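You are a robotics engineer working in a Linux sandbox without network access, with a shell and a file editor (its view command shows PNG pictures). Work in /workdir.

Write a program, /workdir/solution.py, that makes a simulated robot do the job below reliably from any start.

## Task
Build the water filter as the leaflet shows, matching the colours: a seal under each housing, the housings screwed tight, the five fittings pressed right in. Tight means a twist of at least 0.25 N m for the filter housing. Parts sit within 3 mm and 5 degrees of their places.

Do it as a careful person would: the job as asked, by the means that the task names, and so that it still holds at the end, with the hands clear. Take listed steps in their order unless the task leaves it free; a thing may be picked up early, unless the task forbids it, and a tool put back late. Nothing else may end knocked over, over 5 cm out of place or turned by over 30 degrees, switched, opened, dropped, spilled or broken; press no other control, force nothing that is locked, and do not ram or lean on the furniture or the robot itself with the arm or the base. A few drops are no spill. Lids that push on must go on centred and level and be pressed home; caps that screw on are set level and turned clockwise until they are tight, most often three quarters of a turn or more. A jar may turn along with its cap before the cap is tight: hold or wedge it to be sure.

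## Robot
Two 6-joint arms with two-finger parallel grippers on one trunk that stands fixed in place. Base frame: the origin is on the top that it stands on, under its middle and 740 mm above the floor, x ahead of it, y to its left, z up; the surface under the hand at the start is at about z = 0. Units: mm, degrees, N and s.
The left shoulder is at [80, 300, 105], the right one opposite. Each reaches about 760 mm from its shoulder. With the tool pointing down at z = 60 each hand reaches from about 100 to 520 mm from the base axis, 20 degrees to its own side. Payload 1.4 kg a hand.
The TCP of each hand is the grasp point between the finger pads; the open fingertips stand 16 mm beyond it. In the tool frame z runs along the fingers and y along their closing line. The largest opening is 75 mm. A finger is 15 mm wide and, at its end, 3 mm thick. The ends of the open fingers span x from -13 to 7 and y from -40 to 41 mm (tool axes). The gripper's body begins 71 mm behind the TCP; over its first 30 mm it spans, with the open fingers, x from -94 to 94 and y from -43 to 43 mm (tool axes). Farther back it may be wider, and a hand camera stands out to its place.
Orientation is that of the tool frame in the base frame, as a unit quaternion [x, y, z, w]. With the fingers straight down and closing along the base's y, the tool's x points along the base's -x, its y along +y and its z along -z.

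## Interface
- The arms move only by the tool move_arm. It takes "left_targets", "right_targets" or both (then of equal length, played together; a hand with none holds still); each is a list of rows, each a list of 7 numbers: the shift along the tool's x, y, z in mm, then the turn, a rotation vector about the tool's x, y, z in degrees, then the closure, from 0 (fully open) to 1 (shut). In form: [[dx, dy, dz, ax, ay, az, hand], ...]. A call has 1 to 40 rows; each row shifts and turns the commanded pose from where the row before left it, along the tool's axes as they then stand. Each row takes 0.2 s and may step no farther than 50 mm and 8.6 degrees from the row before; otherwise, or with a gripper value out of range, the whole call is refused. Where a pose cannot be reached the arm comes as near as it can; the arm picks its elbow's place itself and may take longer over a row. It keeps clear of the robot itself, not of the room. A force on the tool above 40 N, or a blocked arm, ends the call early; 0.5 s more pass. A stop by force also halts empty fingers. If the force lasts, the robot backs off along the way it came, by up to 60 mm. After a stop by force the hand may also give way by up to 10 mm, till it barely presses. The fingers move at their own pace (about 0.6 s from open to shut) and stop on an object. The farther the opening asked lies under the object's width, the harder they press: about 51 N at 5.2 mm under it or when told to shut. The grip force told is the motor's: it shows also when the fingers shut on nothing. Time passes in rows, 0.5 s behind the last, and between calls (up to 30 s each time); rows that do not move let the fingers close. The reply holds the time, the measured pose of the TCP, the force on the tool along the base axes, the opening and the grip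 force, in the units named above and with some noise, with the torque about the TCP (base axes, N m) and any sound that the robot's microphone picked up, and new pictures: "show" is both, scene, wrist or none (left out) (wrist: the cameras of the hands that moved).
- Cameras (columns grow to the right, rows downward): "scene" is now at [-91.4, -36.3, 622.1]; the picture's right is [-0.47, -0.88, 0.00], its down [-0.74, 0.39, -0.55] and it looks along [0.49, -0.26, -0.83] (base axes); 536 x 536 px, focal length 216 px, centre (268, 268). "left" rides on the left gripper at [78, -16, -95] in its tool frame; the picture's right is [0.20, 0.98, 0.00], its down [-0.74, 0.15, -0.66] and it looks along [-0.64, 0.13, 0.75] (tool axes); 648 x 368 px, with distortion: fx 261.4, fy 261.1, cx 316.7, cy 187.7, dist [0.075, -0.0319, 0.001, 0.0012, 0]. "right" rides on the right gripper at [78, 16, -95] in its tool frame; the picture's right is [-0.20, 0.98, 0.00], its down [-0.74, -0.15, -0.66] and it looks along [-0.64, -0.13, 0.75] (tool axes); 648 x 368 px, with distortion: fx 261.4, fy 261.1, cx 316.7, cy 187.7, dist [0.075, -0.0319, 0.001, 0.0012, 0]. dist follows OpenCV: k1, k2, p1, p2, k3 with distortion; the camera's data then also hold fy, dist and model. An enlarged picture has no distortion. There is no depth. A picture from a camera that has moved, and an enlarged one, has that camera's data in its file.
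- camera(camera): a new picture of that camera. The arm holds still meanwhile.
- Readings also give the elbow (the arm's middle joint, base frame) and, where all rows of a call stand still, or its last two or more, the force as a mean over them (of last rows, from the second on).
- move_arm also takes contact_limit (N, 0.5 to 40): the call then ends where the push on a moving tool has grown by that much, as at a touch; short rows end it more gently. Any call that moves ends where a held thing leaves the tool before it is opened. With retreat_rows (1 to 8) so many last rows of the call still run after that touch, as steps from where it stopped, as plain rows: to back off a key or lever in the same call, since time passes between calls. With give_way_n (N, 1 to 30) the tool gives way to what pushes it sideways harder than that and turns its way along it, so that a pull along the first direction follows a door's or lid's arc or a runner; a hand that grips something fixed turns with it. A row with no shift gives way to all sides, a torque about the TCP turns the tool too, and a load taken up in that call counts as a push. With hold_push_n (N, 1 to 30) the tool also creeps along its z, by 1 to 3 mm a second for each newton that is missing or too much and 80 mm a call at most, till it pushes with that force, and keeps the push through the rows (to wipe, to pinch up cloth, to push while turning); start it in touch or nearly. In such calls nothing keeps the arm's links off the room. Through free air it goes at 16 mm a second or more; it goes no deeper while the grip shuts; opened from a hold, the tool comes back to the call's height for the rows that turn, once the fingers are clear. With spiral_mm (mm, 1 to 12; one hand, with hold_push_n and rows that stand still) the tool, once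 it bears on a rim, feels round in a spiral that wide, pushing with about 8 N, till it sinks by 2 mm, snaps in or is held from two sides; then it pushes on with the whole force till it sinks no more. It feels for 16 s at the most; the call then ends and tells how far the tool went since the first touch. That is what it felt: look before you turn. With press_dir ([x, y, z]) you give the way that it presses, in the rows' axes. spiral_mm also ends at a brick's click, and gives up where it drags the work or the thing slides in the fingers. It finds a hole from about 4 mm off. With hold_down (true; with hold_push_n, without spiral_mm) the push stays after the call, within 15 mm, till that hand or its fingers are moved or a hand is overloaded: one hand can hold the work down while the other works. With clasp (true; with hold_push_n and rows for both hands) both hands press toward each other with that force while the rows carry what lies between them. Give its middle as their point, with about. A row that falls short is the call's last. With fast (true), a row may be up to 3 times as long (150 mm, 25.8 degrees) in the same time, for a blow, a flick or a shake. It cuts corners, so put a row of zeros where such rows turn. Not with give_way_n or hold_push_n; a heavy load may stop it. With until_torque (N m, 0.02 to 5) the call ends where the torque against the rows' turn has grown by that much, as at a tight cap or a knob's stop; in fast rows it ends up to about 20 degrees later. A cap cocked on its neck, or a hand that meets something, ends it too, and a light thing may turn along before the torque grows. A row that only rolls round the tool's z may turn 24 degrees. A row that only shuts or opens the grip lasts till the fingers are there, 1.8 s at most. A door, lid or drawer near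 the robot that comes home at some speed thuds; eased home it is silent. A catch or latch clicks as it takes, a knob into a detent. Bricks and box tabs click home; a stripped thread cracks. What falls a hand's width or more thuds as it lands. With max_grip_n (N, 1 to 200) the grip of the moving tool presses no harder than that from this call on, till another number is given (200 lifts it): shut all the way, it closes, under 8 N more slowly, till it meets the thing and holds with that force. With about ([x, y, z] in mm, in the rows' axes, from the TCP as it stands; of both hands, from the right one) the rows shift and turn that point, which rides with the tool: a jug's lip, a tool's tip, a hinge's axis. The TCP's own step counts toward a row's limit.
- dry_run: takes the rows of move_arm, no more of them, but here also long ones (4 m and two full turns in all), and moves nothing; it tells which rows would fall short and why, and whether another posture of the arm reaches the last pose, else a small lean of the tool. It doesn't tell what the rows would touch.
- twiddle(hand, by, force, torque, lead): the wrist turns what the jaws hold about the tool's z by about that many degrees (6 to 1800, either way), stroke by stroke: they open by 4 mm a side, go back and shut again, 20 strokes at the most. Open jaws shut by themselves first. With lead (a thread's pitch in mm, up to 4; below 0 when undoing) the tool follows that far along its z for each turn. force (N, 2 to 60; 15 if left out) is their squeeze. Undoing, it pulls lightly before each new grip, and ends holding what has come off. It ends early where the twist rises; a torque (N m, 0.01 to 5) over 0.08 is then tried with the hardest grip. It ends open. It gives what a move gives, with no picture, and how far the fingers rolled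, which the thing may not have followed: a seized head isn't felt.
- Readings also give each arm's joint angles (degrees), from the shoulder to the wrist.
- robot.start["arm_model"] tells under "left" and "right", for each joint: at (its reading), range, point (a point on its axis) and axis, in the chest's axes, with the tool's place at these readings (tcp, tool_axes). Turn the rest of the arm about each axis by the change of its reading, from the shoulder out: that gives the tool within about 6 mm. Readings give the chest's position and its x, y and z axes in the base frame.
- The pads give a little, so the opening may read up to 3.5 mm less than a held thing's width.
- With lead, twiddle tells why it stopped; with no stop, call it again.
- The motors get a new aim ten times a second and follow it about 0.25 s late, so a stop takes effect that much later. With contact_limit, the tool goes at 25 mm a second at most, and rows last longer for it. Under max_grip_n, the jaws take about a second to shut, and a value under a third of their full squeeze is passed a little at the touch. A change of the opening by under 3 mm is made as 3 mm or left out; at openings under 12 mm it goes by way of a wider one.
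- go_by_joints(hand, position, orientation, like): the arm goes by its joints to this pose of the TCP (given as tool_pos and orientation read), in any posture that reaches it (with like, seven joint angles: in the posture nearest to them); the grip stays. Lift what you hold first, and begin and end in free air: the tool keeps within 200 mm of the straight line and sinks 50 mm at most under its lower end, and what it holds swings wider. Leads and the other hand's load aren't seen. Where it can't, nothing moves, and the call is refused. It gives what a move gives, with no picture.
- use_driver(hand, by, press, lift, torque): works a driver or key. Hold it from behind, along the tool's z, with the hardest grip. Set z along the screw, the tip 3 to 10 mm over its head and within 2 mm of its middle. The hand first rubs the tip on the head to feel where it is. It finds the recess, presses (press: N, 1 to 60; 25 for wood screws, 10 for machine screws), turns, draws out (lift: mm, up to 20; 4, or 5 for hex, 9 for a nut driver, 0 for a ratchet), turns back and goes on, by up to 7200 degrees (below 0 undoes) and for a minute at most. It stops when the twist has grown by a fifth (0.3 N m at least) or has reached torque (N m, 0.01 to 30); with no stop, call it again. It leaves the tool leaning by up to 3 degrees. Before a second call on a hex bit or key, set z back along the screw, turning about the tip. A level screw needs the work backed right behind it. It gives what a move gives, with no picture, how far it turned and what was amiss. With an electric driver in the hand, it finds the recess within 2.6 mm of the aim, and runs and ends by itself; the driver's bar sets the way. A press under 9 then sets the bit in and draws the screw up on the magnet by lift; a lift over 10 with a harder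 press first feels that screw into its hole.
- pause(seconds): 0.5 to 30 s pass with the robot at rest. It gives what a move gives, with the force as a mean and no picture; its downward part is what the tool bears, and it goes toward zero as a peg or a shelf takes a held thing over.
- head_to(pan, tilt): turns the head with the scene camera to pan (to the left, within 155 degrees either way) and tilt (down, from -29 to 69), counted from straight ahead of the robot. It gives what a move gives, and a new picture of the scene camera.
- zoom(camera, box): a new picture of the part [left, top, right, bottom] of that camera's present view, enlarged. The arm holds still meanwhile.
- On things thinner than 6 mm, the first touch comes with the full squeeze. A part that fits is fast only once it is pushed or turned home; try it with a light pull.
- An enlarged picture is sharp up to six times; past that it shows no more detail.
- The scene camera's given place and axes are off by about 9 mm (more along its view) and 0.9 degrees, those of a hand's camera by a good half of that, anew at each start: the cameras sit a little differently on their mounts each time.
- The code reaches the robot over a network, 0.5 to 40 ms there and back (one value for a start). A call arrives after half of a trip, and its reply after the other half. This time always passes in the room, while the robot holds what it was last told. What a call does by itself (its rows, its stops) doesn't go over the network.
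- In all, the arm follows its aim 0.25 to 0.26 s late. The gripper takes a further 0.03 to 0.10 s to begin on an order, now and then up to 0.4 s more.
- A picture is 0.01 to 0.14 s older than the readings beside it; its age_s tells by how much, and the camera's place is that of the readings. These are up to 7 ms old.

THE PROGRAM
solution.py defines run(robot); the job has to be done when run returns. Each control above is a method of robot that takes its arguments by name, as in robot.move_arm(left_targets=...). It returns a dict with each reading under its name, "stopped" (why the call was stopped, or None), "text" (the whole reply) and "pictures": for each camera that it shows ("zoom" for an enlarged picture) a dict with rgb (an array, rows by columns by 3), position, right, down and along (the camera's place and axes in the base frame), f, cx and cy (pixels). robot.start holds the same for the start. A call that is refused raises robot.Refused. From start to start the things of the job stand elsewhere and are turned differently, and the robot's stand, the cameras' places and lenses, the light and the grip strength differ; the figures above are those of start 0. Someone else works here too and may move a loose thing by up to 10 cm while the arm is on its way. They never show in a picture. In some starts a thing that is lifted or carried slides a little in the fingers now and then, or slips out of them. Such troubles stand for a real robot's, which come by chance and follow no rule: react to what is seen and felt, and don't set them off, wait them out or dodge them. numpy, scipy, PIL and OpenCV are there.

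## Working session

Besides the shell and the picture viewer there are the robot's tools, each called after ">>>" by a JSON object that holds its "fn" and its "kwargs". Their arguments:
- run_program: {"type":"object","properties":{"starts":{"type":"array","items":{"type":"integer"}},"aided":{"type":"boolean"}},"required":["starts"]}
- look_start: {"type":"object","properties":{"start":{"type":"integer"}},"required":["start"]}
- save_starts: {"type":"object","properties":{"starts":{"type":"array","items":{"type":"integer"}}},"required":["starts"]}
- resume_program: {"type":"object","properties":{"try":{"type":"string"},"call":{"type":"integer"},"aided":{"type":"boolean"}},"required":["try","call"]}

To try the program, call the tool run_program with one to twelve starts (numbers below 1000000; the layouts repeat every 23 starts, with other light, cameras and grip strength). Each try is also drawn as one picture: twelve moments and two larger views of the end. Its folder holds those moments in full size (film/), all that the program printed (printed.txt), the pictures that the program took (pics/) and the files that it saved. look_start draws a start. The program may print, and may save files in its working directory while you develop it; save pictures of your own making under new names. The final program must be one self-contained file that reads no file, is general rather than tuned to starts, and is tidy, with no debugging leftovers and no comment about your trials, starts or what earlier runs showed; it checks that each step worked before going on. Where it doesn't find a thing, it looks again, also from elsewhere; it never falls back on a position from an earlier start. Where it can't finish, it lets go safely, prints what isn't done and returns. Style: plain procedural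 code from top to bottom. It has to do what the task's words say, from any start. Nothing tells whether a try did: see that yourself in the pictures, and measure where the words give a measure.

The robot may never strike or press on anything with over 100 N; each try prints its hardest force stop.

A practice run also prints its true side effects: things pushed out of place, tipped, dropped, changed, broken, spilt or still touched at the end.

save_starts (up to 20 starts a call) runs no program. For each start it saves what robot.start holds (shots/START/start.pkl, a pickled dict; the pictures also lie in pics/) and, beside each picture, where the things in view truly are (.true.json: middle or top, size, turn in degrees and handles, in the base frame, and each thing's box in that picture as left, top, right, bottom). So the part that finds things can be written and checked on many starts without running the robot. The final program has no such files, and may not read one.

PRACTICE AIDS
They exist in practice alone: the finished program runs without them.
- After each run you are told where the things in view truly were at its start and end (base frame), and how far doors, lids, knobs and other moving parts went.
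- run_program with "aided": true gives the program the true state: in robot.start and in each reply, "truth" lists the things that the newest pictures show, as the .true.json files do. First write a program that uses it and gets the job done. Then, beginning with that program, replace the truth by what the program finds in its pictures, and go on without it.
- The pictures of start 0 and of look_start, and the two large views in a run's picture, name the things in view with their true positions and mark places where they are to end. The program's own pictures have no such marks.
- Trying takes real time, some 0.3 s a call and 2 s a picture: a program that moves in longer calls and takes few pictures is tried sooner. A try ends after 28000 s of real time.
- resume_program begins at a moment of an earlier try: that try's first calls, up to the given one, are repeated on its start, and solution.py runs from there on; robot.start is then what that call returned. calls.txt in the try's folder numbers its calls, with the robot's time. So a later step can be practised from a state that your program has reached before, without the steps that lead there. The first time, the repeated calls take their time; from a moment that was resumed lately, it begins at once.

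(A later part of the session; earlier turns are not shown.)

```bash
cd /workdir && cat src/i_*.py
```

```text
# ---------------------------------------------------------------- choosing how to hold a thing

SPINS = turn(2, np.arange(24) * 15 * DEG)
LIFT = 25
RELAY_COST, HANGING_COST = 3.5, 30
TIGHTEST = np.array([-4, -2, -9, 3])  # the least gaps, and room at the joints, that are considered at all


def own_gap(kind, tools, balls):
    centres = balls[:, :3] @ np.swapaxes(tools[..., :3, :3], -1, -2) + tools[..., None, :3, 3]
    return np.min([(distance(solid, centres) - balls[:, 3]).min(-1) for solid in SHAPES[kind]['solids']], 0)


def ways_off(kind, G, width, opening, cost):
    """A grip with each way in which the hand can come off the thing: straight back, or sideways if that is shorter."""
    found, steps = [], np.arange(20, 105, 5)[:, None]
    for way in ((0, 0, -1), (-.94, 0, -.34), (.94, 0, -.34)):
        clear = own_gap(kind, G @ shift(*(steps * way).T), hand_balls('right', width / 2)) > 3
        far = steps[clear.argmax() if clear.any() else -1] + 8
        if not found or far < size(found[0].back) - 10 and own_gap(kind, G @ shift(*far * way / 2), hand_balls('right', opening)) > 3:
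            found.append(SimpleNamespace(tool=G, width=width, opening=opening, cost=cost + .5 * bool(found), back=far * way, odd=False))
        if size(found[0].back) < 55:
            break
    return found


def all_grasps(kind, grips):
    """The grips in which the open hand is clear of the thing and only the fingertips touch it when they close."""
    def fits(G, width, opening):
        backs = hand_balls('right', width)
        return own_gap(kind, G, hand_balls('right', min(opening + 3, 75))) > 3.5 and own_gap(kind, G, backs[backs[:, 2] < -15]) > -1

    return np.array([grasp for G, width, opening, cost in grips if kind == 'seal' or fits(G, width, opening)
                     for grasp in ways_off(kind, G, width, opening, cost)])


GRASPS = {kind: all_grasps(kind, m['grips']) for kind, m in SHAPES.items() if m['grips']}


def hands():
    return [hand for hand, arm in now.arms.items() if arm.usable]


def lowest(tools, balls):
    return (tools[..., 2, :3] @ balls[:, :3].T + tools[..., 2, 3:] - balls[:, 3]).min(-1)


def rate(hand, tools, backs, balls, rise, solids, slack=0):
    """What it costs to have the tool at these poses, to rise from there and to back off; inf where it cannot.

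    With slack, poses that fail by less than that many mm or degrees get a cost too.
    """
    cost, ok = np.full(len(tools), np.inf), np.nonzero(lowest(tools, balls) > .5)[0]
    if len(ok):
        ok = ok[inverse(hand, tools[ok])[1] > (3 - slack) * DEG]
    if not len(ok):
        return cost
    tools, backs = tools[ok], backs[ok]
    poses = [tools] + [tools @ shift(*backs.T * part) for part in (1, .5) if backs.any()]
    q, room = inverse(hand, np.stack(poses + [raised(tools, rise / part) for part in (1, 2) if rise > 50 * (part - 1)]))
    gap = np.c_[np.full((len(ok), 3), 99.), room.min(0) / DEG]
    for postures in q:
        left = (gap > TIGHTEST - slack).all(1)
        if left.any():
            gap[left, :3] = np.minimum(gap[left, :3], clearance(hand, postures[left], balls, solids))
    view = np.arcsin(tools[:, 2, :3] @ unit(now.arms[hand].eye[:3, 3])) / DEG
    tips, rest, _, room = gap.T
    short = np.c_[(9 - tips) / 4, (1 - tips) * 1.5, (18 - rest) / 5, 4 - rest, (14 - room) / 8, 4 - room, (36 - view) / 20]
    cost[ok] = np.where((gap > TIGHTEST - slack).all(1), (np.maximum(short, 0) ** 2).sum(1), np.inf)
    for T in (T for who, T in now.failures if who == hand):
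        askew = 3 - (tools[:, :3, :3] * T[:3, :3]).sum((1, 2))
        cost[ok] += 3 * np.exp(-(size(tools[:, :3, 3] - T[:3, 3]) / 150) ** 2 - askew / (20 * DEG) ** 2)
    return cost


def rate_holds(hand, thing, poses, grasps, rise, spare=99):
    """The cost of holding a thing at each of the poses by each of the grasps (the last axis)."""
    cost, solids = np.full(poses.shape[:-2] + (len(grasps),), np.inf), obstacles(hand, [thing])
    openings = np.array([min(grasp.width + spare, grasp.opening) for grasp in grasps])
    for opening in np.unique(openings):
        some, balls = np.nonzero(openings == opening)[0], hand_balls(hand, opening)
        tools = poses[..., None, :, :] @ np.array([grasps[k].tool for k in some])
        backs = np.resize([grasps[k].back for k in some], tools.shape[:-2] + (3,))
        balls = balls[balls[:, 2] < 8] if thing.kind == 'seal' and not grasps[some[0]].odd else balls
        cost[..., some] = rate(hand, tools.reshape(-1, 4, 4), backs.reshape(-1, 3), balls, rise, solids).reshape(tools.shape[:-2])
    return cost


def spun(kind, poses):
    """The poses, each turned about the thing's axis in all the ways that make no difference."""
    return poses[..., None, :, :] @ (SPINS if SHAPES[kind]['round'] else SPINS[:1])


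def rate_picks(hand, thing, poses, grasps):
    return rate_holds(hand, thing, spun(thing.kind, poses), grasps, LIFT) + [grasp.cost for grasp in grasps]


def rate_pushes(hand, poses, grasps, force=36):
    """The cost of pushing on a thing at each of the poses by each of the grasps; over 20 where the arm would refuse."""
    q = inverse(hand, poses[..., None, :, :] @ np.array([grasp.tool for grasp in grasps]))[0]
    beyond = force * spring(hand, q, poses[..., None, :3, 3])
    refused = (leeway(hand, q + beyond) < 8) | (inverse(hand, forward(hand, q + beyond))[1] < 0)
    ahead = size((forward(hand, q + beyond) - forward(hand, q))[..., :3, 3])
    return (size(beyond[..., 3:]) / (14 * DEG)) ** 2 + (ahead / 120) ** 2 + 20 * refused


def rate_view(kind, camera):
    """What it costs that a camera at this pose from a held thing misses the seat under it, or cannot tell how it tilts."""
    _, down, along = apply(inv(camera), (0, 0, -10))
    head_on = {'housing': 55 - size(camera[:2, 3]), 'spout': (36 if camera[1, 3] > 0 else 50) - abs(camera[0, 3])}.get(kind, 0)
    return min(max(-down / max(along, 1) - .4, 0) / .1, 5) ** 2 + (max(head_on, 0) / 12) ** 2


def rate_seats(hand, thing, seat, grasps):
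    """The cost of each spin (rows) and grasp at the seat; a thing that is not round has to be turned right afterwards."""
    m, poses = SHAPES[thing.kind], raised(now.base @ seat.pose, seat.short) @ SPINS
    cost = rate_holds(hand, thing, poses, grasps, seat.rise - seat.short, 9)
    if thing.kind in SOCKETS:
        cost += np.minimum(rate_pushes(hand, poses, grasps) / 2, 5) + rate_pushes(hand, poses, grasps, seat.push)
    cost += [rate_view(thing.kind, grasp.tool @ now.arms[hand].eye) for grasp in grasps]
    if not m['round']:
        top = m['dots'][m['dots'][:, 2] > 24]
        gap = gaps(np.swapaxes(poses[:, :3, :3] @ top.T, 1, 2) + poses[:, None, :3, 3], np.ones(len(top)), obstacles(hand, [thing]))
        angle = abs(untwist(SPINS)[:, 5])
        cost += np.where(gap.min(1) > 6, 2.5 * (angle > 0) + angle, np.inf)[:, None]
    return cost


def cheapest(cost, count):
    order = np.argsort(cost)[:count]
    return order[np.isfinite(cost[order])]


def widest(kind):
    """The largest opening with which the fingers take a thing by one of its parts only."""
    return {'seal': 24, 'spout': 39}.get(kind, 75)


def straddled(kind, local, margin):
    """The leftmost and rightmost of a thing's points that lie between the fingers, taken as larger by a margin."""
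    local = local.astype('f')
    points = SHAPES[kind]['fine'].astype('f') @ np.swapaxes(local[:, :3, :3], 1, 2) + local[:, None, :3, 3]
    x, y, z = np.moveaxis(points, -1, 0)
    inside = (x < 7 + margin) & (x > np.interp(z, FINGER_Z, FINGER_BACK) - margin) & (z < 16 + 1.5 * margin) & (abs(y) < widest(kind) / 2 + 10)
    heights = [np.where(inside, side * y, -99) for side in (-1, 1)]
    weights = [np.exp((height - height.max(1, keepdims=True)) / .7) for height in heights]
    return [np.einsum('ij,ijk->ik', weight, points) / weight.sum(1)[:, None] * inside.any(1)[:, None] for weight in weights]


def odd_grasps(hand, thing):
    """Grasps at any angle, on any part of a thing, that get it out of a narrow place; found by trying and improving."""
    kind, solids, pose = thing.kind, obstacles(hand, [thing]), thing.pose
    points = apply(pose, SHAPES[kind]['fine'])
    count, back = min(6000, 1500000 // len(points)), np.array([0, 0, -40])
    tries = np.c_[RNG.choice(points, count) + RNG.normal(0, 3, (count, 3)),
                  RNG.uniform(-1, 1, (count, 5)) * [np.pi, 40 * DEG, 65 * DEG, 5, 4]]
    for spread in (.16, .12, .08, .06, .04, .03, .02, 0):
        yaw, roll, pitch, spare, aside = tries[:, 3:].T
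        tools = shift(*tries[:, :3].T) @ turn(2, yaw) @ turn(0, roll) @ turn(1, np.pi + pitch) @ shift(0, 0, -11)
        left, right = (end[:, 1] for end in straddled(kind, inv(tools) @ pose, 2))
        tools = tools @ shift(0, (left + right) / 2 + aside, 0)
        openings = np.clip((right - left + 14 + spare) // 3 * 3, 15, widest(kind))
        cost = np.zeros(len(tries))
        for opening in np.unique(openings):
            some, balls = openings == opening, hand_balls(hand, opening)
            tools[some] = raised(tools[some], np.maximum(1 - lowest(tools[some], balls), 0))
            cost[some] = rate(hand, tools[some], np.resize(back, (some.sum(), 3)), balls, LIFT, solids, 400 * max(spread - .03, 0))
        local = inv(tools) @ pose
        (left, right), (one, other) = (straddled(kind, local, margin) for margin in (2, -3.3))
        width, own = other[:, 1] - one[:, 1], 14
        for fault in (np.maximum(6 - openings / 2 - left[:, 1], 0) / 2, np.maximum(6 - openings / 2 + right[:, 1], 0) / 2,
                      (right[:, 1] - left[:, 1] - width) / 1.5, size((other - one)[:, ::2]) / np.maximum(width, 10) / .2,
                      (one + other)[:, 1] / 6, 2 * np.maximum((4 if kind == 'seal' else 8) - width, 0),
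                      np.maximum(8 - own_gap(kind, inv(local), PALM), 0) / 2, size(local[:, :3] @ (*SHAPES[kind]['centre'], 1)) / 40):
            own = own + fault ** 2
        ranked = cheapest(cost + own, len(cost))
        _, first = np.unique(np.round(local[ranked, 2, :3] * 1.5), axis=0, return_index=True)
        best = ranked[np.union1d(np.arange(len(ranked))[:12], np.sort(first)[:12])]
        if not len(best):
            return []
        tries = np.r_[tries[best], tries[best].repeat(28, 0) + RNG.normal(0, spread, (28 * len(best), 8)) * [20, 20, 12, 2, 1, 1.5, 10, 8]]
    return [SimpleNamespace(tool=inv(local[k]), width=width[k], opening=openings[k], cost=own[k], back=back, odd=True)
            for k in ranked[np.sort(first)[:5]] if own[k] < 40]


def free_places(thing, rest, count):
    """Poses in which a thing can rest like this on the table, with room all round."""
    m, poses = SHAPES[thing.kind], turn(2, RNG.uniform(0, 2 * np.pi, 12 * count)) @ rest
    poses[:, :2, 3] += RNG.uniform((110, -560), (560, 240), (12 * count, 2)) - poses[:, :2, :3] @ m['centre']
    dots = np.swapaxes(poses[:, :3, :3] @ m['dots'].T, 1, 2) + poses[:, None, :3, 3]
    return poses[gaps(dots, np.full(len(m['dots']), 6.), obstacles('right', [thing])).min(1) > ROOMY - 1][:count]


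def hanging(kind, grasp):
    """The pose over the table from which a thing in this grasp best falls into a handy rest, after what that costs."""
    m, (roll, pitch) = SHAPES[kind], np.mgrid[-50:51:10, -50:51:10].reshape(2, -1) * DEG
    tools = turn(0, roll) @ turn(1, np.pi + pitch)
    poses = tools @ inv(grasp.tool)
    foot = (poses[:, 2, :3] @ m['corners'].T).min(1) + poses[:, 2, 3]
    drop = np.maximum(foot + 2 - lowest(tools, hand_balls('right', grasp.opening)), 0)
    askew = np.arccos(np.clip(spun(kind, m['rests'])[..., 2, :3] @ poses[:, 2, :3].T, -1, 1)).min(1)
    cost = ((askew / (25 * DEG)) ** 2 + 6 * (np.arange(len(askew)) > 1)[:, None]).min(0) + (drop / 10) ** 2 + 2 * (roll ** 2 + pitch ** 2)
    return cost.min(), raised(poses, drop - foot)[cost.argmin()]


def plan_relay(thing, seat, options, enough, rests):
    """Of options (hand, grasps, their costs): the best way to lay a thing down where it can be taken to its seat."""
    grasps, best = GRASPS[thing.kind], None
    seats = {hand: rate_seats(hand, thing, seat, grasps).min(0) for hand in hands()}
    for batch in range(12):
        rest = rests[batch % len(rests)]
        above = [lowest(spun(thing.kind, rest) @ grasp.tool, hand_balls('right', grasp.opening)).max() > .5 for grasp in grasps]
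        places = free_places(thing, rest, 70)
        there = [rate_holds(hand, thing, spun(thing.kind, raised(places, 2)), held, LIFT, 9) + cost for hand, held, cost in options]
        ok = cheapest(np.min([cost.min((1, 2)) for cost in there], 0), 40)
        onward = np.full(len(ok), 40.) + abs(places[ok, 1, 3] - now.base[1, 3]) / 50
        for hand, at_seat in seats.items():
            some = cheapest(np.where(above, at_seat + [grasp.cost for grasp in grasps] + 2 * RNG.random(len(grasps)), np.inf), 16)
            if len(some) and len(ok):
                cost = rate_picks(hand, thing, places[ok], grasps[some]) + at_seat[some] + thing.trouble[hand]
                onward = np.minimum(onward, cost.min((1, 2)))
        for (hand, held, _), cost in zip(options, there):
            source = now.arms[hand].tool if thing.pose is None else thing.pose
            way = size(places[ok, :2, 3] - source[:2, 3])[:, None, None] / [80 if grasp.odd else 400 for grasp in held]
            total = cost[ok] + onward[:, None, None] + way + RELAY_COST * (1 + thing.relays) + 3 * (thing.kind in SOCKETS and rest[2, 2] > .9)
            if total.min(initial=np.inf) < (best.cost if best else np.inf):
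                k, spin, g = np.unravel_index(total.argmin(), total.shape)
                best = SimpleNamespace(cost=total.min(), thing=thing, hand=hand, grasp=held[g], place=spun(thing.kind, places[ok[k]])[spin])
        if best and batch and best.cost < enough + RELAY_COST * thing.relays + min(cost.min() for cost in seats.values()) + batch / 2:
            break
    return best


def in_rack(thing):
    return thing.kind == 'spout' and thing.pose[2, 2] > .9 and bool(things_of('rack'))


def plan_fetch(things, seat):
    """The best thing, hand and grasp for a seat, going there at once or by way of a place on the table."""
    grasps, plans, options = GRASPS[things[0].kind], [], {}
    seats = {hand: rate_seats(hand, things[0], seat, grasps).min(0) for hand in hands()}
    for k, thing in enumerate(things):
        picks = {hand: rate_picks(hand, thing, thing.pose, grasps).min(0) + thing.trouble[hand] for hand in hands()}
        cramped = min(cost.min() for cost in picks.values()) > 18 and not in_rack(thing)
        for hand, cost in picks.items():
            plans += [SimpleNamespace(cost=(cost + seats[hand])[g], thing=thing, hand=hand, grasp=grasps[g], place=None)
                      for g in cheapest(cost + seats[hand], 1)]
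            some = np.r_[grasps[cheapest(cost + RNG.random(len(cost)), 14)], odd_grasps(hand, thing) if cramped else []]
            if len(some):
                options.setdefault(k, []).append((hand, some, rate_picks(hand, thing, thing.pose, some).min(0) + thing.trouble[hand]))
    for k, choice in options.items():
        least = min(cost.min() for _, _, cost in choice) + RELAY_COST + 2
        if all(plan.cost > least + RELAY_COST * things[k].relays + min(cost.min() for cost in seats.values()) for plan in plans):
            plans += filter(None, [plan_relay(things[k], seat, choice, least, SHAPES[things[k].kind]['rests'][:2])])
            for hand, some, costs in choice:
                for grasp, cost in zip(some, costs):
                    more, place = hanging(things[k].kind, grasp)
                    plans += [SimpleNamespace(cost=cost + more + HANGING_COST, thing=things[k], hand=hand, grasp=grasp, place=place)] * int(cost < np.inf)
    return min(plans, key=lambda plan: plan.cost, default=None)
```

```bash
cd /workdir && cat src/j_*.py src/k_*.py
```

```text
# ---------------------------------------------------------------- finding things again

def squared(grasp, T):
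    """The pose in the hand nearest to T that the flat pads leave to a thing that is gripped across its axis."""
    T = twist([0, 0, 0, *np.cross(T[:3, 2], unit(T[:3, 2] * [1, 0, 1]))]) @ T
    return shift(0, inv(grasp.tool)[1, 3] - T[1, 3], 0) @ T


def sight_held(hand, p):
    """Finds the held thing in its hand's picture, where it may have slid, and tells whether it is still there."""
    arm = now.arms[hand]
    kind, view, down = arm.held.kind, inv(arm.eye), -arm.tool[2, :3] * [1, 0, 1]
    m, small, loose = SHAPES[kind], kind in SOCKETS and kind != 'spout', kind == 'seal' or arm.grasp.odd
    spread = ((3, 3, 2, 8, 8, 8) if loose else (2, 1, 2, 1.5, 1.5, 2) if small
              else (5, .7, 5, 1, 8, 1) if kind == 'spout' else (3, 1, 3, 2, 6, 2))

    def fit(guess, handicap):
        prior = belief(guess, inv(guess)[:3, 3], spread, m['round'] or kind == 'spout')
        T, score, _ = track(m, view @ guess, p, [6, 4, 2.5, 1.5, 1, .6][small:5 + (kind == 'spout')], prior)
        return score - handicap, T

    def jogged(T):
        return twist(RNG.normal(0, [1.5, 0, 2, 0, 4 * DEG, 0])) @ T @ turn(2, RNG.normal(0, 5 * DEG))

    was = arm.in_hand if loose else squared(arm.grasp, arm.in_hand)
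    fits = [fit(was, 0)]
    if fits[0][0] < (.36 if small else .55):
        fits += [fit(shift(*slide * down) @ turn(1, tilt * DEG) @ was @ turn(2, swing * DEG), .2 if small else .08)
                 for slide in (-7, 0, 7, 14, 21) for tilt in (-12, 0, 12) for swing in ((-15, 0, 15) if kind == 'spout' else (0,))]
    for _ in range(12 * (kind == 'spout')):
        fits.append(fit(jogged(squared(arm.grasp, arm.eye @ best_first(fits)[0][1])), .015))
    score, T = best_first(fits)[0]
    print('  held', len(now.log), f'{score:.2f}', untwist(arm.eye @ T @ inv(arm.in_hand))[:3], f'{angle_between((arm.eye @ T)[:3, 2], arm.in_hand[:3, 2]) / DEG:.1f}', arm.opening)  #dbg
    now.notes.append(('fit', len(now.log), kind, T, score))  #dbg
    if arm.opening > 3 and score > .28:
        arm.in_hand = arm.eye @ T
    return arm.opening > (3 if score > .28 else max(3, .7 * arm.width))


def move_base(T):
    for thing in now.things:
        if thing.seat:
            thing.pose = T @ inv(now.base) @ thing.pose
    now.base = T


def forget(thing, spot):
    now.things = [it for it in now.things if it is not thing]
    now.hints.append((thing.kind, spot, 110))
    now.stale = True


def review(p, but=None):
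    """Notices tall loose things that are no longer where they were."""
    for thing in things_of('housing', *NECKS):
        if thing is not but and not thing.seat and thing.pose is not None:
            shown, share = agreement(p, thing.kind, thing.pose)
            print('  review', len(now.log), thing.kind, middle(thing), f'{shown:.2f} {share:.2f}') if shown > .6 and share < .45 else 0  #dbg
            if shown > .6 and share < .2:
                forget(thing, middle(thing))


def observe(hand, but=None):
    """A hand picture with all that is known entered in it, but for one thing; 'base' is the base's pose as it shows it."""
    arm, p = now.arms[hand], look(hand)
    if arm.held:
        p['held'] = sight_held(hand, p)
        account_for(p, arm.held.kind, arm.tool @ arm.in_hand)
    for thing in now.things:
        if thing is not but and thing.pose is not None:
            account_for(p, thing.kind, thing.pose)
    T, score, info = sight_base(p, 1)
    p['base'], p['base seen'] = p['pose'] @ T if score > .35 else now.base, score > .35
    moved = untwist(inv(now.base) @ p['base'])
    doubt = np.diag(np.linalg.inv(info[np.ix_([0, 1, 5], [0, 1, 5])] + 1e-6 * np.eye(3))) ** .5 / [.5, .5, .25 * DEG]
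    trusty = score > .5 and doubt.max() < 1 and size(arm.force) < 7 and size(p['base'][:3, 3] - p['pose'][:3, 3]) < 330
    if trusty and (size(moved[:2]) > 4 or abs(moved[5]) > 1.5 * DEG):
        print('  BASE MOVED', len(now.log), f'{score:.2f}', moved * [1, 1, 1, 57, 57, 57])  #dbg
        move_base(levelled(p['base']))
    p['base shown'] = agreement(p, 'base', now.base)[0]
    account_for(p, 'base', p['base'])
    p['base score'] = score  #dbg
    review(p, but)
    return p


def refit(p, thing, T):
    """Fits a thing again from the pose T, also nearer and farther, as the hand may be lower or higher than it is thought to be.

    Gives a score in which the colours count too, the pose as it is seen, and how far that lies above where the thing rests.
    """
    kind, m, points = thing.kind, SHAPES[thing.kind], apply(T, SHAPES[thing.kind]['fine'])
    floor = max(points[:, 2].min(), 0) * (gaps(points, np.zeros(len(points)), obstacles('right', [thing])).min() < 5)
    T = settle(kind, T, p, [10, 6, 4], (20, 20, 1.5, 2, 2, 90))[1]
    ray, tilt = apply(T, m['centre']) - p['pose'][:3, 3], 8 if abs(m['rests'][:, 2, 2] - T[2, 2]).min() > .03 else 2
    fits = [settle(kind, shift(*ray * rise / min(ray[2], -60)) @ T, p, [4, 2.5, 1.5, 1], (20, 20, 2.5, tilt, tilt, 90))
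            for rise in (0, -12, -6, 6)[:1 if kind == 'spout' else 4]]
    score, T = best_first([(score - .004 * abs(S - T)[2, 3], S) for score, S in fits])[0]
    return score + .3 * (agreement(p, kind, T)[1] - .5) + dial_bonus(p, kind, T), T, apply(T, m['fine'])[:, 2].min() - floor


def resight(p, thing, enough):
    """Finds a loose thing again in a picture, where it was or near there; tells whether it did so with enough of a score."""
    kind = thing.kind
    score, T, error = refit(p, thing, thing.pose)
    score -= .2 * (kind == 'spout')
    for fits in candidates(kind, p, middle(thing), 130):
        near = [S for other, S in best_first(fits) if other > max(.25, score - .4) and plausible(kind, S, thing)
                and (score < .4 or size(apply(S, SHAPES[kind]['centre']) - middle(thing)) < 40)]
        for other, S, height in (refit(p, thing, S) for S in near[:3]):
            if other - .05 > score:
                score, T, error = other - .05, S, height
        if score > SURE + .1:
            break
    now.notes.append(('fit', len(now.log), kind, inv(p['pose']) @ T, score))  #dbg
    print('  seen', len(now.log), kind, f'{score:.2f} {agreement(p, kind, T)[1]:.2f}', apply(T, SHAPES[kind]['centre']), apply(T, SHAPES[kind]['centre']) - middle(thing), T[:3, 2], f'{error:.1f}')  #dbg
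    if score > enough:
        along = T[:3, 2] @ thing.pose[:3, 2]
        thing.pose, thing.error = raised(T @ END_FOR_END if kind == 'housing' and along < 0 else T, -error), error
        if kind == 'housing':
            thing.doubtful = thing.doubtful or abs(along) < .8
            check_ends(dict(p, pose=raised(p['pose'], -error)), thing)
    return score > enough


def tells_turn(thing, cameras):
    """Whether cameras at these poses show a seated thing whole, and from where its turn can be told, if that matters."""
    m, local = SHAPES[thing.kind], inv(cameras) @ thing.pose
    x, y, z = np.moveaxis(local[..., :3, :3] @ m['dots'].T + local[..., :3, 3:], -2, 0)
    framed = ((abs(x) < 1.1 * z) & (y > -.66 * z) & (y < .3 * z))[..., m['dots'][:, 2] > 24].all(-1)
    return framed & (abs(unit(inv(local)[..., :3, 3] - m['dots'].max(0) * UP)[..., 0]) < .75) | m['round'] | (not thing.seat)


def stand_off(hand, thing):
    """Brings a hand's camera to where it sees a thing well, this hand's if it can; gives that hand."""
    near, spot = 120 + SHAPES[thing.kind]['reach'] / 2, apply(thing.pose, SHAPES[thing.kind]['dots'].mean(0))
    for far, steep in ((near + 110, 55), (near + 200, 75)):
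        for viewer in sorted(hands(), key=lambda other: other != hand):
            choice = viewpoints(viewer, spot, near, far, steep * DEG, 25)
            choice = choice[tells_turn(thing, forward(viewer, choice) @ now.arms[viewer].eye)]
            if len(choice) and attempt(travel, viewer, choice[abs(size((choice - now.arms[viewer].q) * SWEEP) - 160).argmin()]):
                return viewer
    return hand


def relocate(hand, thing):
    """Finds a loose thing again from here or else from nearby, or gives it up for lost; tells whether it was found."""
    if resight(observe(hand, thing), thing, CLEAR - .12 * (thing.kind == 'spout')):
        return True
    if resight(observe(stand_off(hand, thing), thing), thing, .42):
        return True
    forget(thing, middle(thing))
    return False


def look_into(thing):
    """Looks at one end of a housing, to tell its mouth from its bottom."""
    options = [(abs(unit((forward(hand, q) @ now.arms[hand].eye)[:3, 3] - middle(thing)) @ thing.pose[:3, 2]), hand, q)
               for hand in hands() for q in viewpoints(hand, middle(thing), 190, 300, 60 * DEG, 45)]
    for _, hand, q in sorted(options, key=lambda option: -option[0] - RNG.uniform(0, .1))[:3]:
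        if thing.doubtful and attempt(travel, hand, q) and not relocate(hand, thing):
            break
    thing.doubtful = False


def overview(p):
    """Enters the robot and all that is known into a scene picture."""
    p['pose'] = now.scene['pose']
    mask_robot(p)
    account_for(p, 'base', now.base)
    for thing in now.things:
        account_for(p, thing.kind, thing.pose)
    return p


def rescan():
    """Parks the arms and goes over the table again with the scene camera."""
    for hand in SIDE:
        park(hand)
    find_things(overview(mosaic()), now.base[:3, 3], 520)
    now.stale = False


def in_sight(camera, spots, tops):
    """How well a hand's camera at this pose shows each of the spots, given the heights of what stands on the table."""
    x, y, z = apply(inv(camera), spots).T
    shown = (abs(x) < z) & (y > -.6 * z) & (y < .25 * z)
    for height in (20, 28, 45, 70, 100, 135):
        point = spots + (camera[:3, 3] - spots) * (height - spots[:, 2:]) / (camera[2, 3] - spots[:, 2:])
        i, j = np.clip((point - CELLS[0, 0])[:, :2] / CELL + .5, 0, np.array(tops.shape) - 1).astype(int).T
        shown &= tops[i, j] < height
    return shown * np.clip((480 - size(spots - camera[:3, 3])) / 240, 0, 1)


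def search(views):
    """Looks for the missing things with the hands' cameras, where they are likeliest to be."""
    tops, solids = np.zeros(CELLS.shape[:2]), obstacles('right')
    for height in (4, 20, 28, 45, 70, 100, 135):
        tops[np.min([distance(solid, CELLS + [0, 0, height]) for solid in solids], 0) < 0] = height
    x, y = CELLS[..., 0], CELLS[..., 1]
    spaced = (x % 20 == 0) & (y % 20 == 0) & (x > 20) & (y > now.wall) & (y < 300) & (now.fields[0][2] > 0) & (tops < 40)
    spots = CELLS[spaced] + (tops[spaced, None] + 8) * UP
    usual, left = (.06 + now.unseen[spaced] + (now.fields[1][2][spaced] < 9)) * (tops[spaced] == 0) + .02, np.ones(len(spots))
    for _ in range(views):
        if not missing():
            break
        hope = left * (usual + sum(np.exp(-(size(spots - spot) / radius) ** 2) * 3000 / radius ** 1.7
                                   for kind, spot, radius in now.hints if kind in missing()))
        options = [(hand, q, in_sight(forward(hand, q) @ now.arms[hand].eye, spots, tops))
                   for spot in RNG.choice(spots, 5, p=hope / hope.sum()) for hand in hands()
                   for q in viewpoints(hand, spot, 170, 340, 55 * DEG, 45)[:25]]
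        if options:
            hand, q, shown = max(options, key=lambda option: option[2] @ hope)
            left *= 1 - .85 * shown
            print('  search', len(now.log), hand, missing(), (shown * hope) @ spots / (shown @ hope), f'{shown @ hope:.0f} of {hope.sum():.0f}')  #dbg
            if attempt(travel, hand, q):
                find_things(observe(hand), forward(hand, q)[:3, 3], 420)
    now.hints = [hint for hint in now.hints if hint[0] in missing()]
    map_room(now.scene)


# ---------------------------------------------------------------- picking things up and laying them down

GRIP_FORCE = {'seal': 14, 'yellow': 30, 'black': 30, 'orange': 30, 'housing': 40}


def reach(plan, leniency):
    """Brings the open hand in front of the thing and looks at it from there; gives the tool's pose for the grip, if that still suits."""
    hand, thing, grasp = plan.hand, plan.thing, plan.grasp
    cost = rate_picks(hand, thing, thing.pose, [grasp])[:, 0]
    tool = spun(thing.kind, thing.pose)[cost.argmin()] @ grasp.tool
    approach = inverse(hand, tool @ shift(*grasp.back))[0]
    travel(hand, approach, grasp.opening)
    if not relocate(hand, thing) or now.stale or thing.doubtful:
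        return None
    tools = spun(thing.kind, thing.pose) @ grasp.tool
    change = untwist(inv(tool) @ tools)
    again = rate_picks(hand, thing, thing.pose, [grasp])[:, 0]
    again[(size(change[:, :3]) > 12) | (size(change[:, 3:]) > 20 * DEG)] = np.inf
    if again.min() > 1.3 * cost.min() + leniency:
        return None
    if size(now.arms[hand].q - approach) > .1:
        travel(hand, inverse(hand, tools[again.argmin()] @ shift(*grasp.back))[0])
    return raised(tools[again.argmin()], thing.error)


def draw_out(hand):
    """Draws the spout out of the rack, leaning it to the rack's middle so that it does not jam; tells whether the rack stayed."""
    arm, rack = now.arms[hand], things_of('rack')[0]
    start, (foot, axis) = arm.tool, (arm.tool @ arm.in_hand)[:3, [3, 2]].T
    for lean in (4.5, 8, 2, 11):
        tilt = np.cross(axis, UP + lean * DEG * unit((rack.pose[:3, 3] - foot) * [1, 1, 0]))
        tool = shift(*foot) @ twist([0, 0, 0, *tilt]) @ shift(*-foot) @ start
        drive(hand, line(hand, raised(tool, 3)), 4)
        drive(hand, line(hand, raised(tool, LIFT)), 6)
        p = observe(hand, rack)
        _, T = max((settle('rack', raised(rack.pose, height), p, [12, 8, 5, 3, 2, 1], (15, 15, play, play / 2, play / 2, 8))
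                    for height, play in ((0, 1), (0, 10), (18, 10))), key=lambda fit: fit[0])
        print('  drawn', len(now.log), lean, f'{_:.2f}', apply(T, (*RACK_HOLES[0][:2], 0)))  #dbg
        if apply(T, (*RACK_HOLES[0][:2], 0))[2] < 10:
            return True
        drive(hand, line(hand, start), 6)
    return False


def lift(hand, tool):
    """Lifts the gripped thing, and puts it back if something heavy comes with it; tells whether it came alone."""
    drive(hand, line(hand, raised(tool, LIFT)), 10)
    alone = now.arms[hand].force[2] > -9
    if not alone:
        drive(hand, line(hand, tool), 8)
    return alone


def pick(plan, tool):
    """Grips the thing, lifts it and checks that it came along."""
    hand, thing, grasp = plan.hand, plan.thing, plan.grasp
    arm = now.arms[hand]
    thing.trouble[hand] += 2
    pinpoint(hand, tool @ shift(*grasp.back * .8), tool, (0, 0, 0), 1.5)
    drive(hand, line(hand, tool), 8, still=2)
    if short_of(hand, tool) > 2.8 and learn_sag(hand, inverse(hand, tool)[0], .6):
        drive(hand, line(hand, tool), 8, still=2)
    print('  at', len(now.log), (inv(tool) @ arm.tool)[:3, 3], arm.force)  #dbg
    if short_of(hand, tool) > 7:
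        print(f'Something is in the way to the {thing.kind}')
    else:
        if thing.kind == 'seal' and not grasp.odd:
            drive(hand, line(hand, raised(tool, -2.5)), 5, press=3.5 * (thing.pose[2, 2] > .985), still=2)
        grip(hand, 0, GRIP_FORCE.get(thing.kind, 55))
    print('  grip', len(now.log), arm.opening, grasp.width, (inv(tool) @ arm.tool)[:3, 3], arm.force)  #dbg
    if arm.closure < 1 or arm.opening < 3 or abs(arm.opening - grasp.width) > 7 and not grasp.odd:
        grip(hand, grasp.opening)
        drive(hand, line(hand, tool @ shift(*grasp.back)), 12)
        require(False, f'the fingers missed the {thing.kind}')
    in_hand = twist(untwist(inv(arm.tool) @ tool) * [1, 0, 1, 0, 1, 0]) @ inv(grasp.tool)
    arm.held, arm.in_hand, arm.grasp, arm.width = thing, in_hand, grasp, arm.opening
    arm.doubts = 2 if grasp.odd else -2 * (thing.kind == 'spout')
    racked, source, thing.pose = in_rack(thing), thing.pose, None
    if not (draw_out(hand) if racked else lift(hand, tool)):
        let_go(hand)
        require(False, f'the {thing.kind} is stuck')
    if not observe(hand)['held']:
        arm.held, thing.pose = None, source
        relocate(hand, thing)
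        require(False, f'the {thing.kind} did not come along')
    thing.trouble[hand] -= 2


def check_hold(hand):
    """Notices a thing that has left the fingers."""
    arm = now.arms[hand]
    thing = arm.held
    if not observe(hand)['held']:
        forget(thing, arm.tool[:3, 3] * [1, 1, 0])
        arm.held = None
        require(False, f'the {thing.kind} has slipped out')


def present_grasp(hand):
    arm = now.arms[hand]
    return SimpleNamespace(**dict(vars(arm.grasp), tool=inv(arm.in_hand), width=max(arm.opening, 4.7)))


def let_go(hand):
    """Opens the fingers as far as there is room, and backs off."""
    arm = now.arms[hand]
    thing, tool, solids = arm.held, arm.tool, obstacles(hand)
    thing.pose, arm.held = tool @ arm.in_hand, None
    openings = np.minimum(max(arm.opening, 5) + np.array([11, 16, 21]), 75)
    roomy = [opening for opening in openings if clearance(hand, arm.q[None], hand_balls(hand, opening), solids).min() > 5]
    grip(hand, max(roomy, default=openings[0]))
    drive(hand, line(hand, tool @ shift(*arm.grasp.back)), 10)
    return thing


def lay_down(hand, seat):
    """Lays the held thing where it can be gripped anew for its seat; failing that, as it hangs from the fingers."""
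    arm = now.arms[hand]
    kind, options = arm.held.kind, [(hand, [present_grasp(hand)], np.zeros(1))]
    plan = plan_relay(arm.held, seat, options, RELAY_COST + 2, SHAPES[kind]['rests'][:2])
    if not plan or plan.cost > 2 * HANGING_COST:
        plan = plan_relay(arm.held, seat, options, 50, [hanging(kind, present_grasp(hand))[1]]) or plan
    require(plan, f'there is no room to lay the {kind} down')
    print('  LAY', len(now.log), f'{plan.cost:.1f}', plan.place[:3, 3], plan.place[:3, 2])  #dbg
    travel(hand, inverse(hand, raised(plan.place, LIFT) @ inv(arm.in_hand))[0])
    check_hold(hand)
    tool = plan.place @ inv(arm.in_hand)
    room = min(apply(plan.place, SHAPES[kind]['corners'])[:, 2].min() + 1.5, lowest(tool, hand_balls(hand, arm.grasp.opening)) - .5)
    drive(hand, line(hand, raised(tool, -room)), 7, still=2)
    thing = let_go(hand)
    thing.pose, thing.relays = plan.place, thing.relays + 1
    relocate(hand, thing)


def fetch(kind, seat):
    """Picks up a loose thing of this kind, the one that is easiest to bring to the seat; gives the plan for it."""
    for leniency in (4, 8, 14, 22, 32, 45):
        review(overview(picture(order('camera', camera='scene')['pictures']['scene'])))
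        if now.stale:
            rescan()
            search(3)
        if all(thing.seat for thing in things_of(kind)):
            search(12)
        for thing in things_of(kind):
            if thing.doubtful:
                look_into(thing)
        loose = [thing for thing in things_of(kind) if not thing.seat]
        require(loose, f'no {kind} is to be found')
        plan = plan_fetch(loose, seat)
        require(plan, f'the {kind} cannot be reached')
        print('PLAN', len(now.log), kind, f'{plan.cost:.1f}', plan.hand, middle(plan.thing), 'relay' * (plan.place is not None), 'odd' * plan.grasp.odd, inv(plan.grasp.tool)[:3, 2], inv(plan.grasp.tool)[:3, 3], plan.grasp.back)  #dbg
        tool = reach(plan, leniency)
        if tool is not None:
            pick(plan, tool)
            return plan
    require(False, f'the {kind} does not keep still')
```

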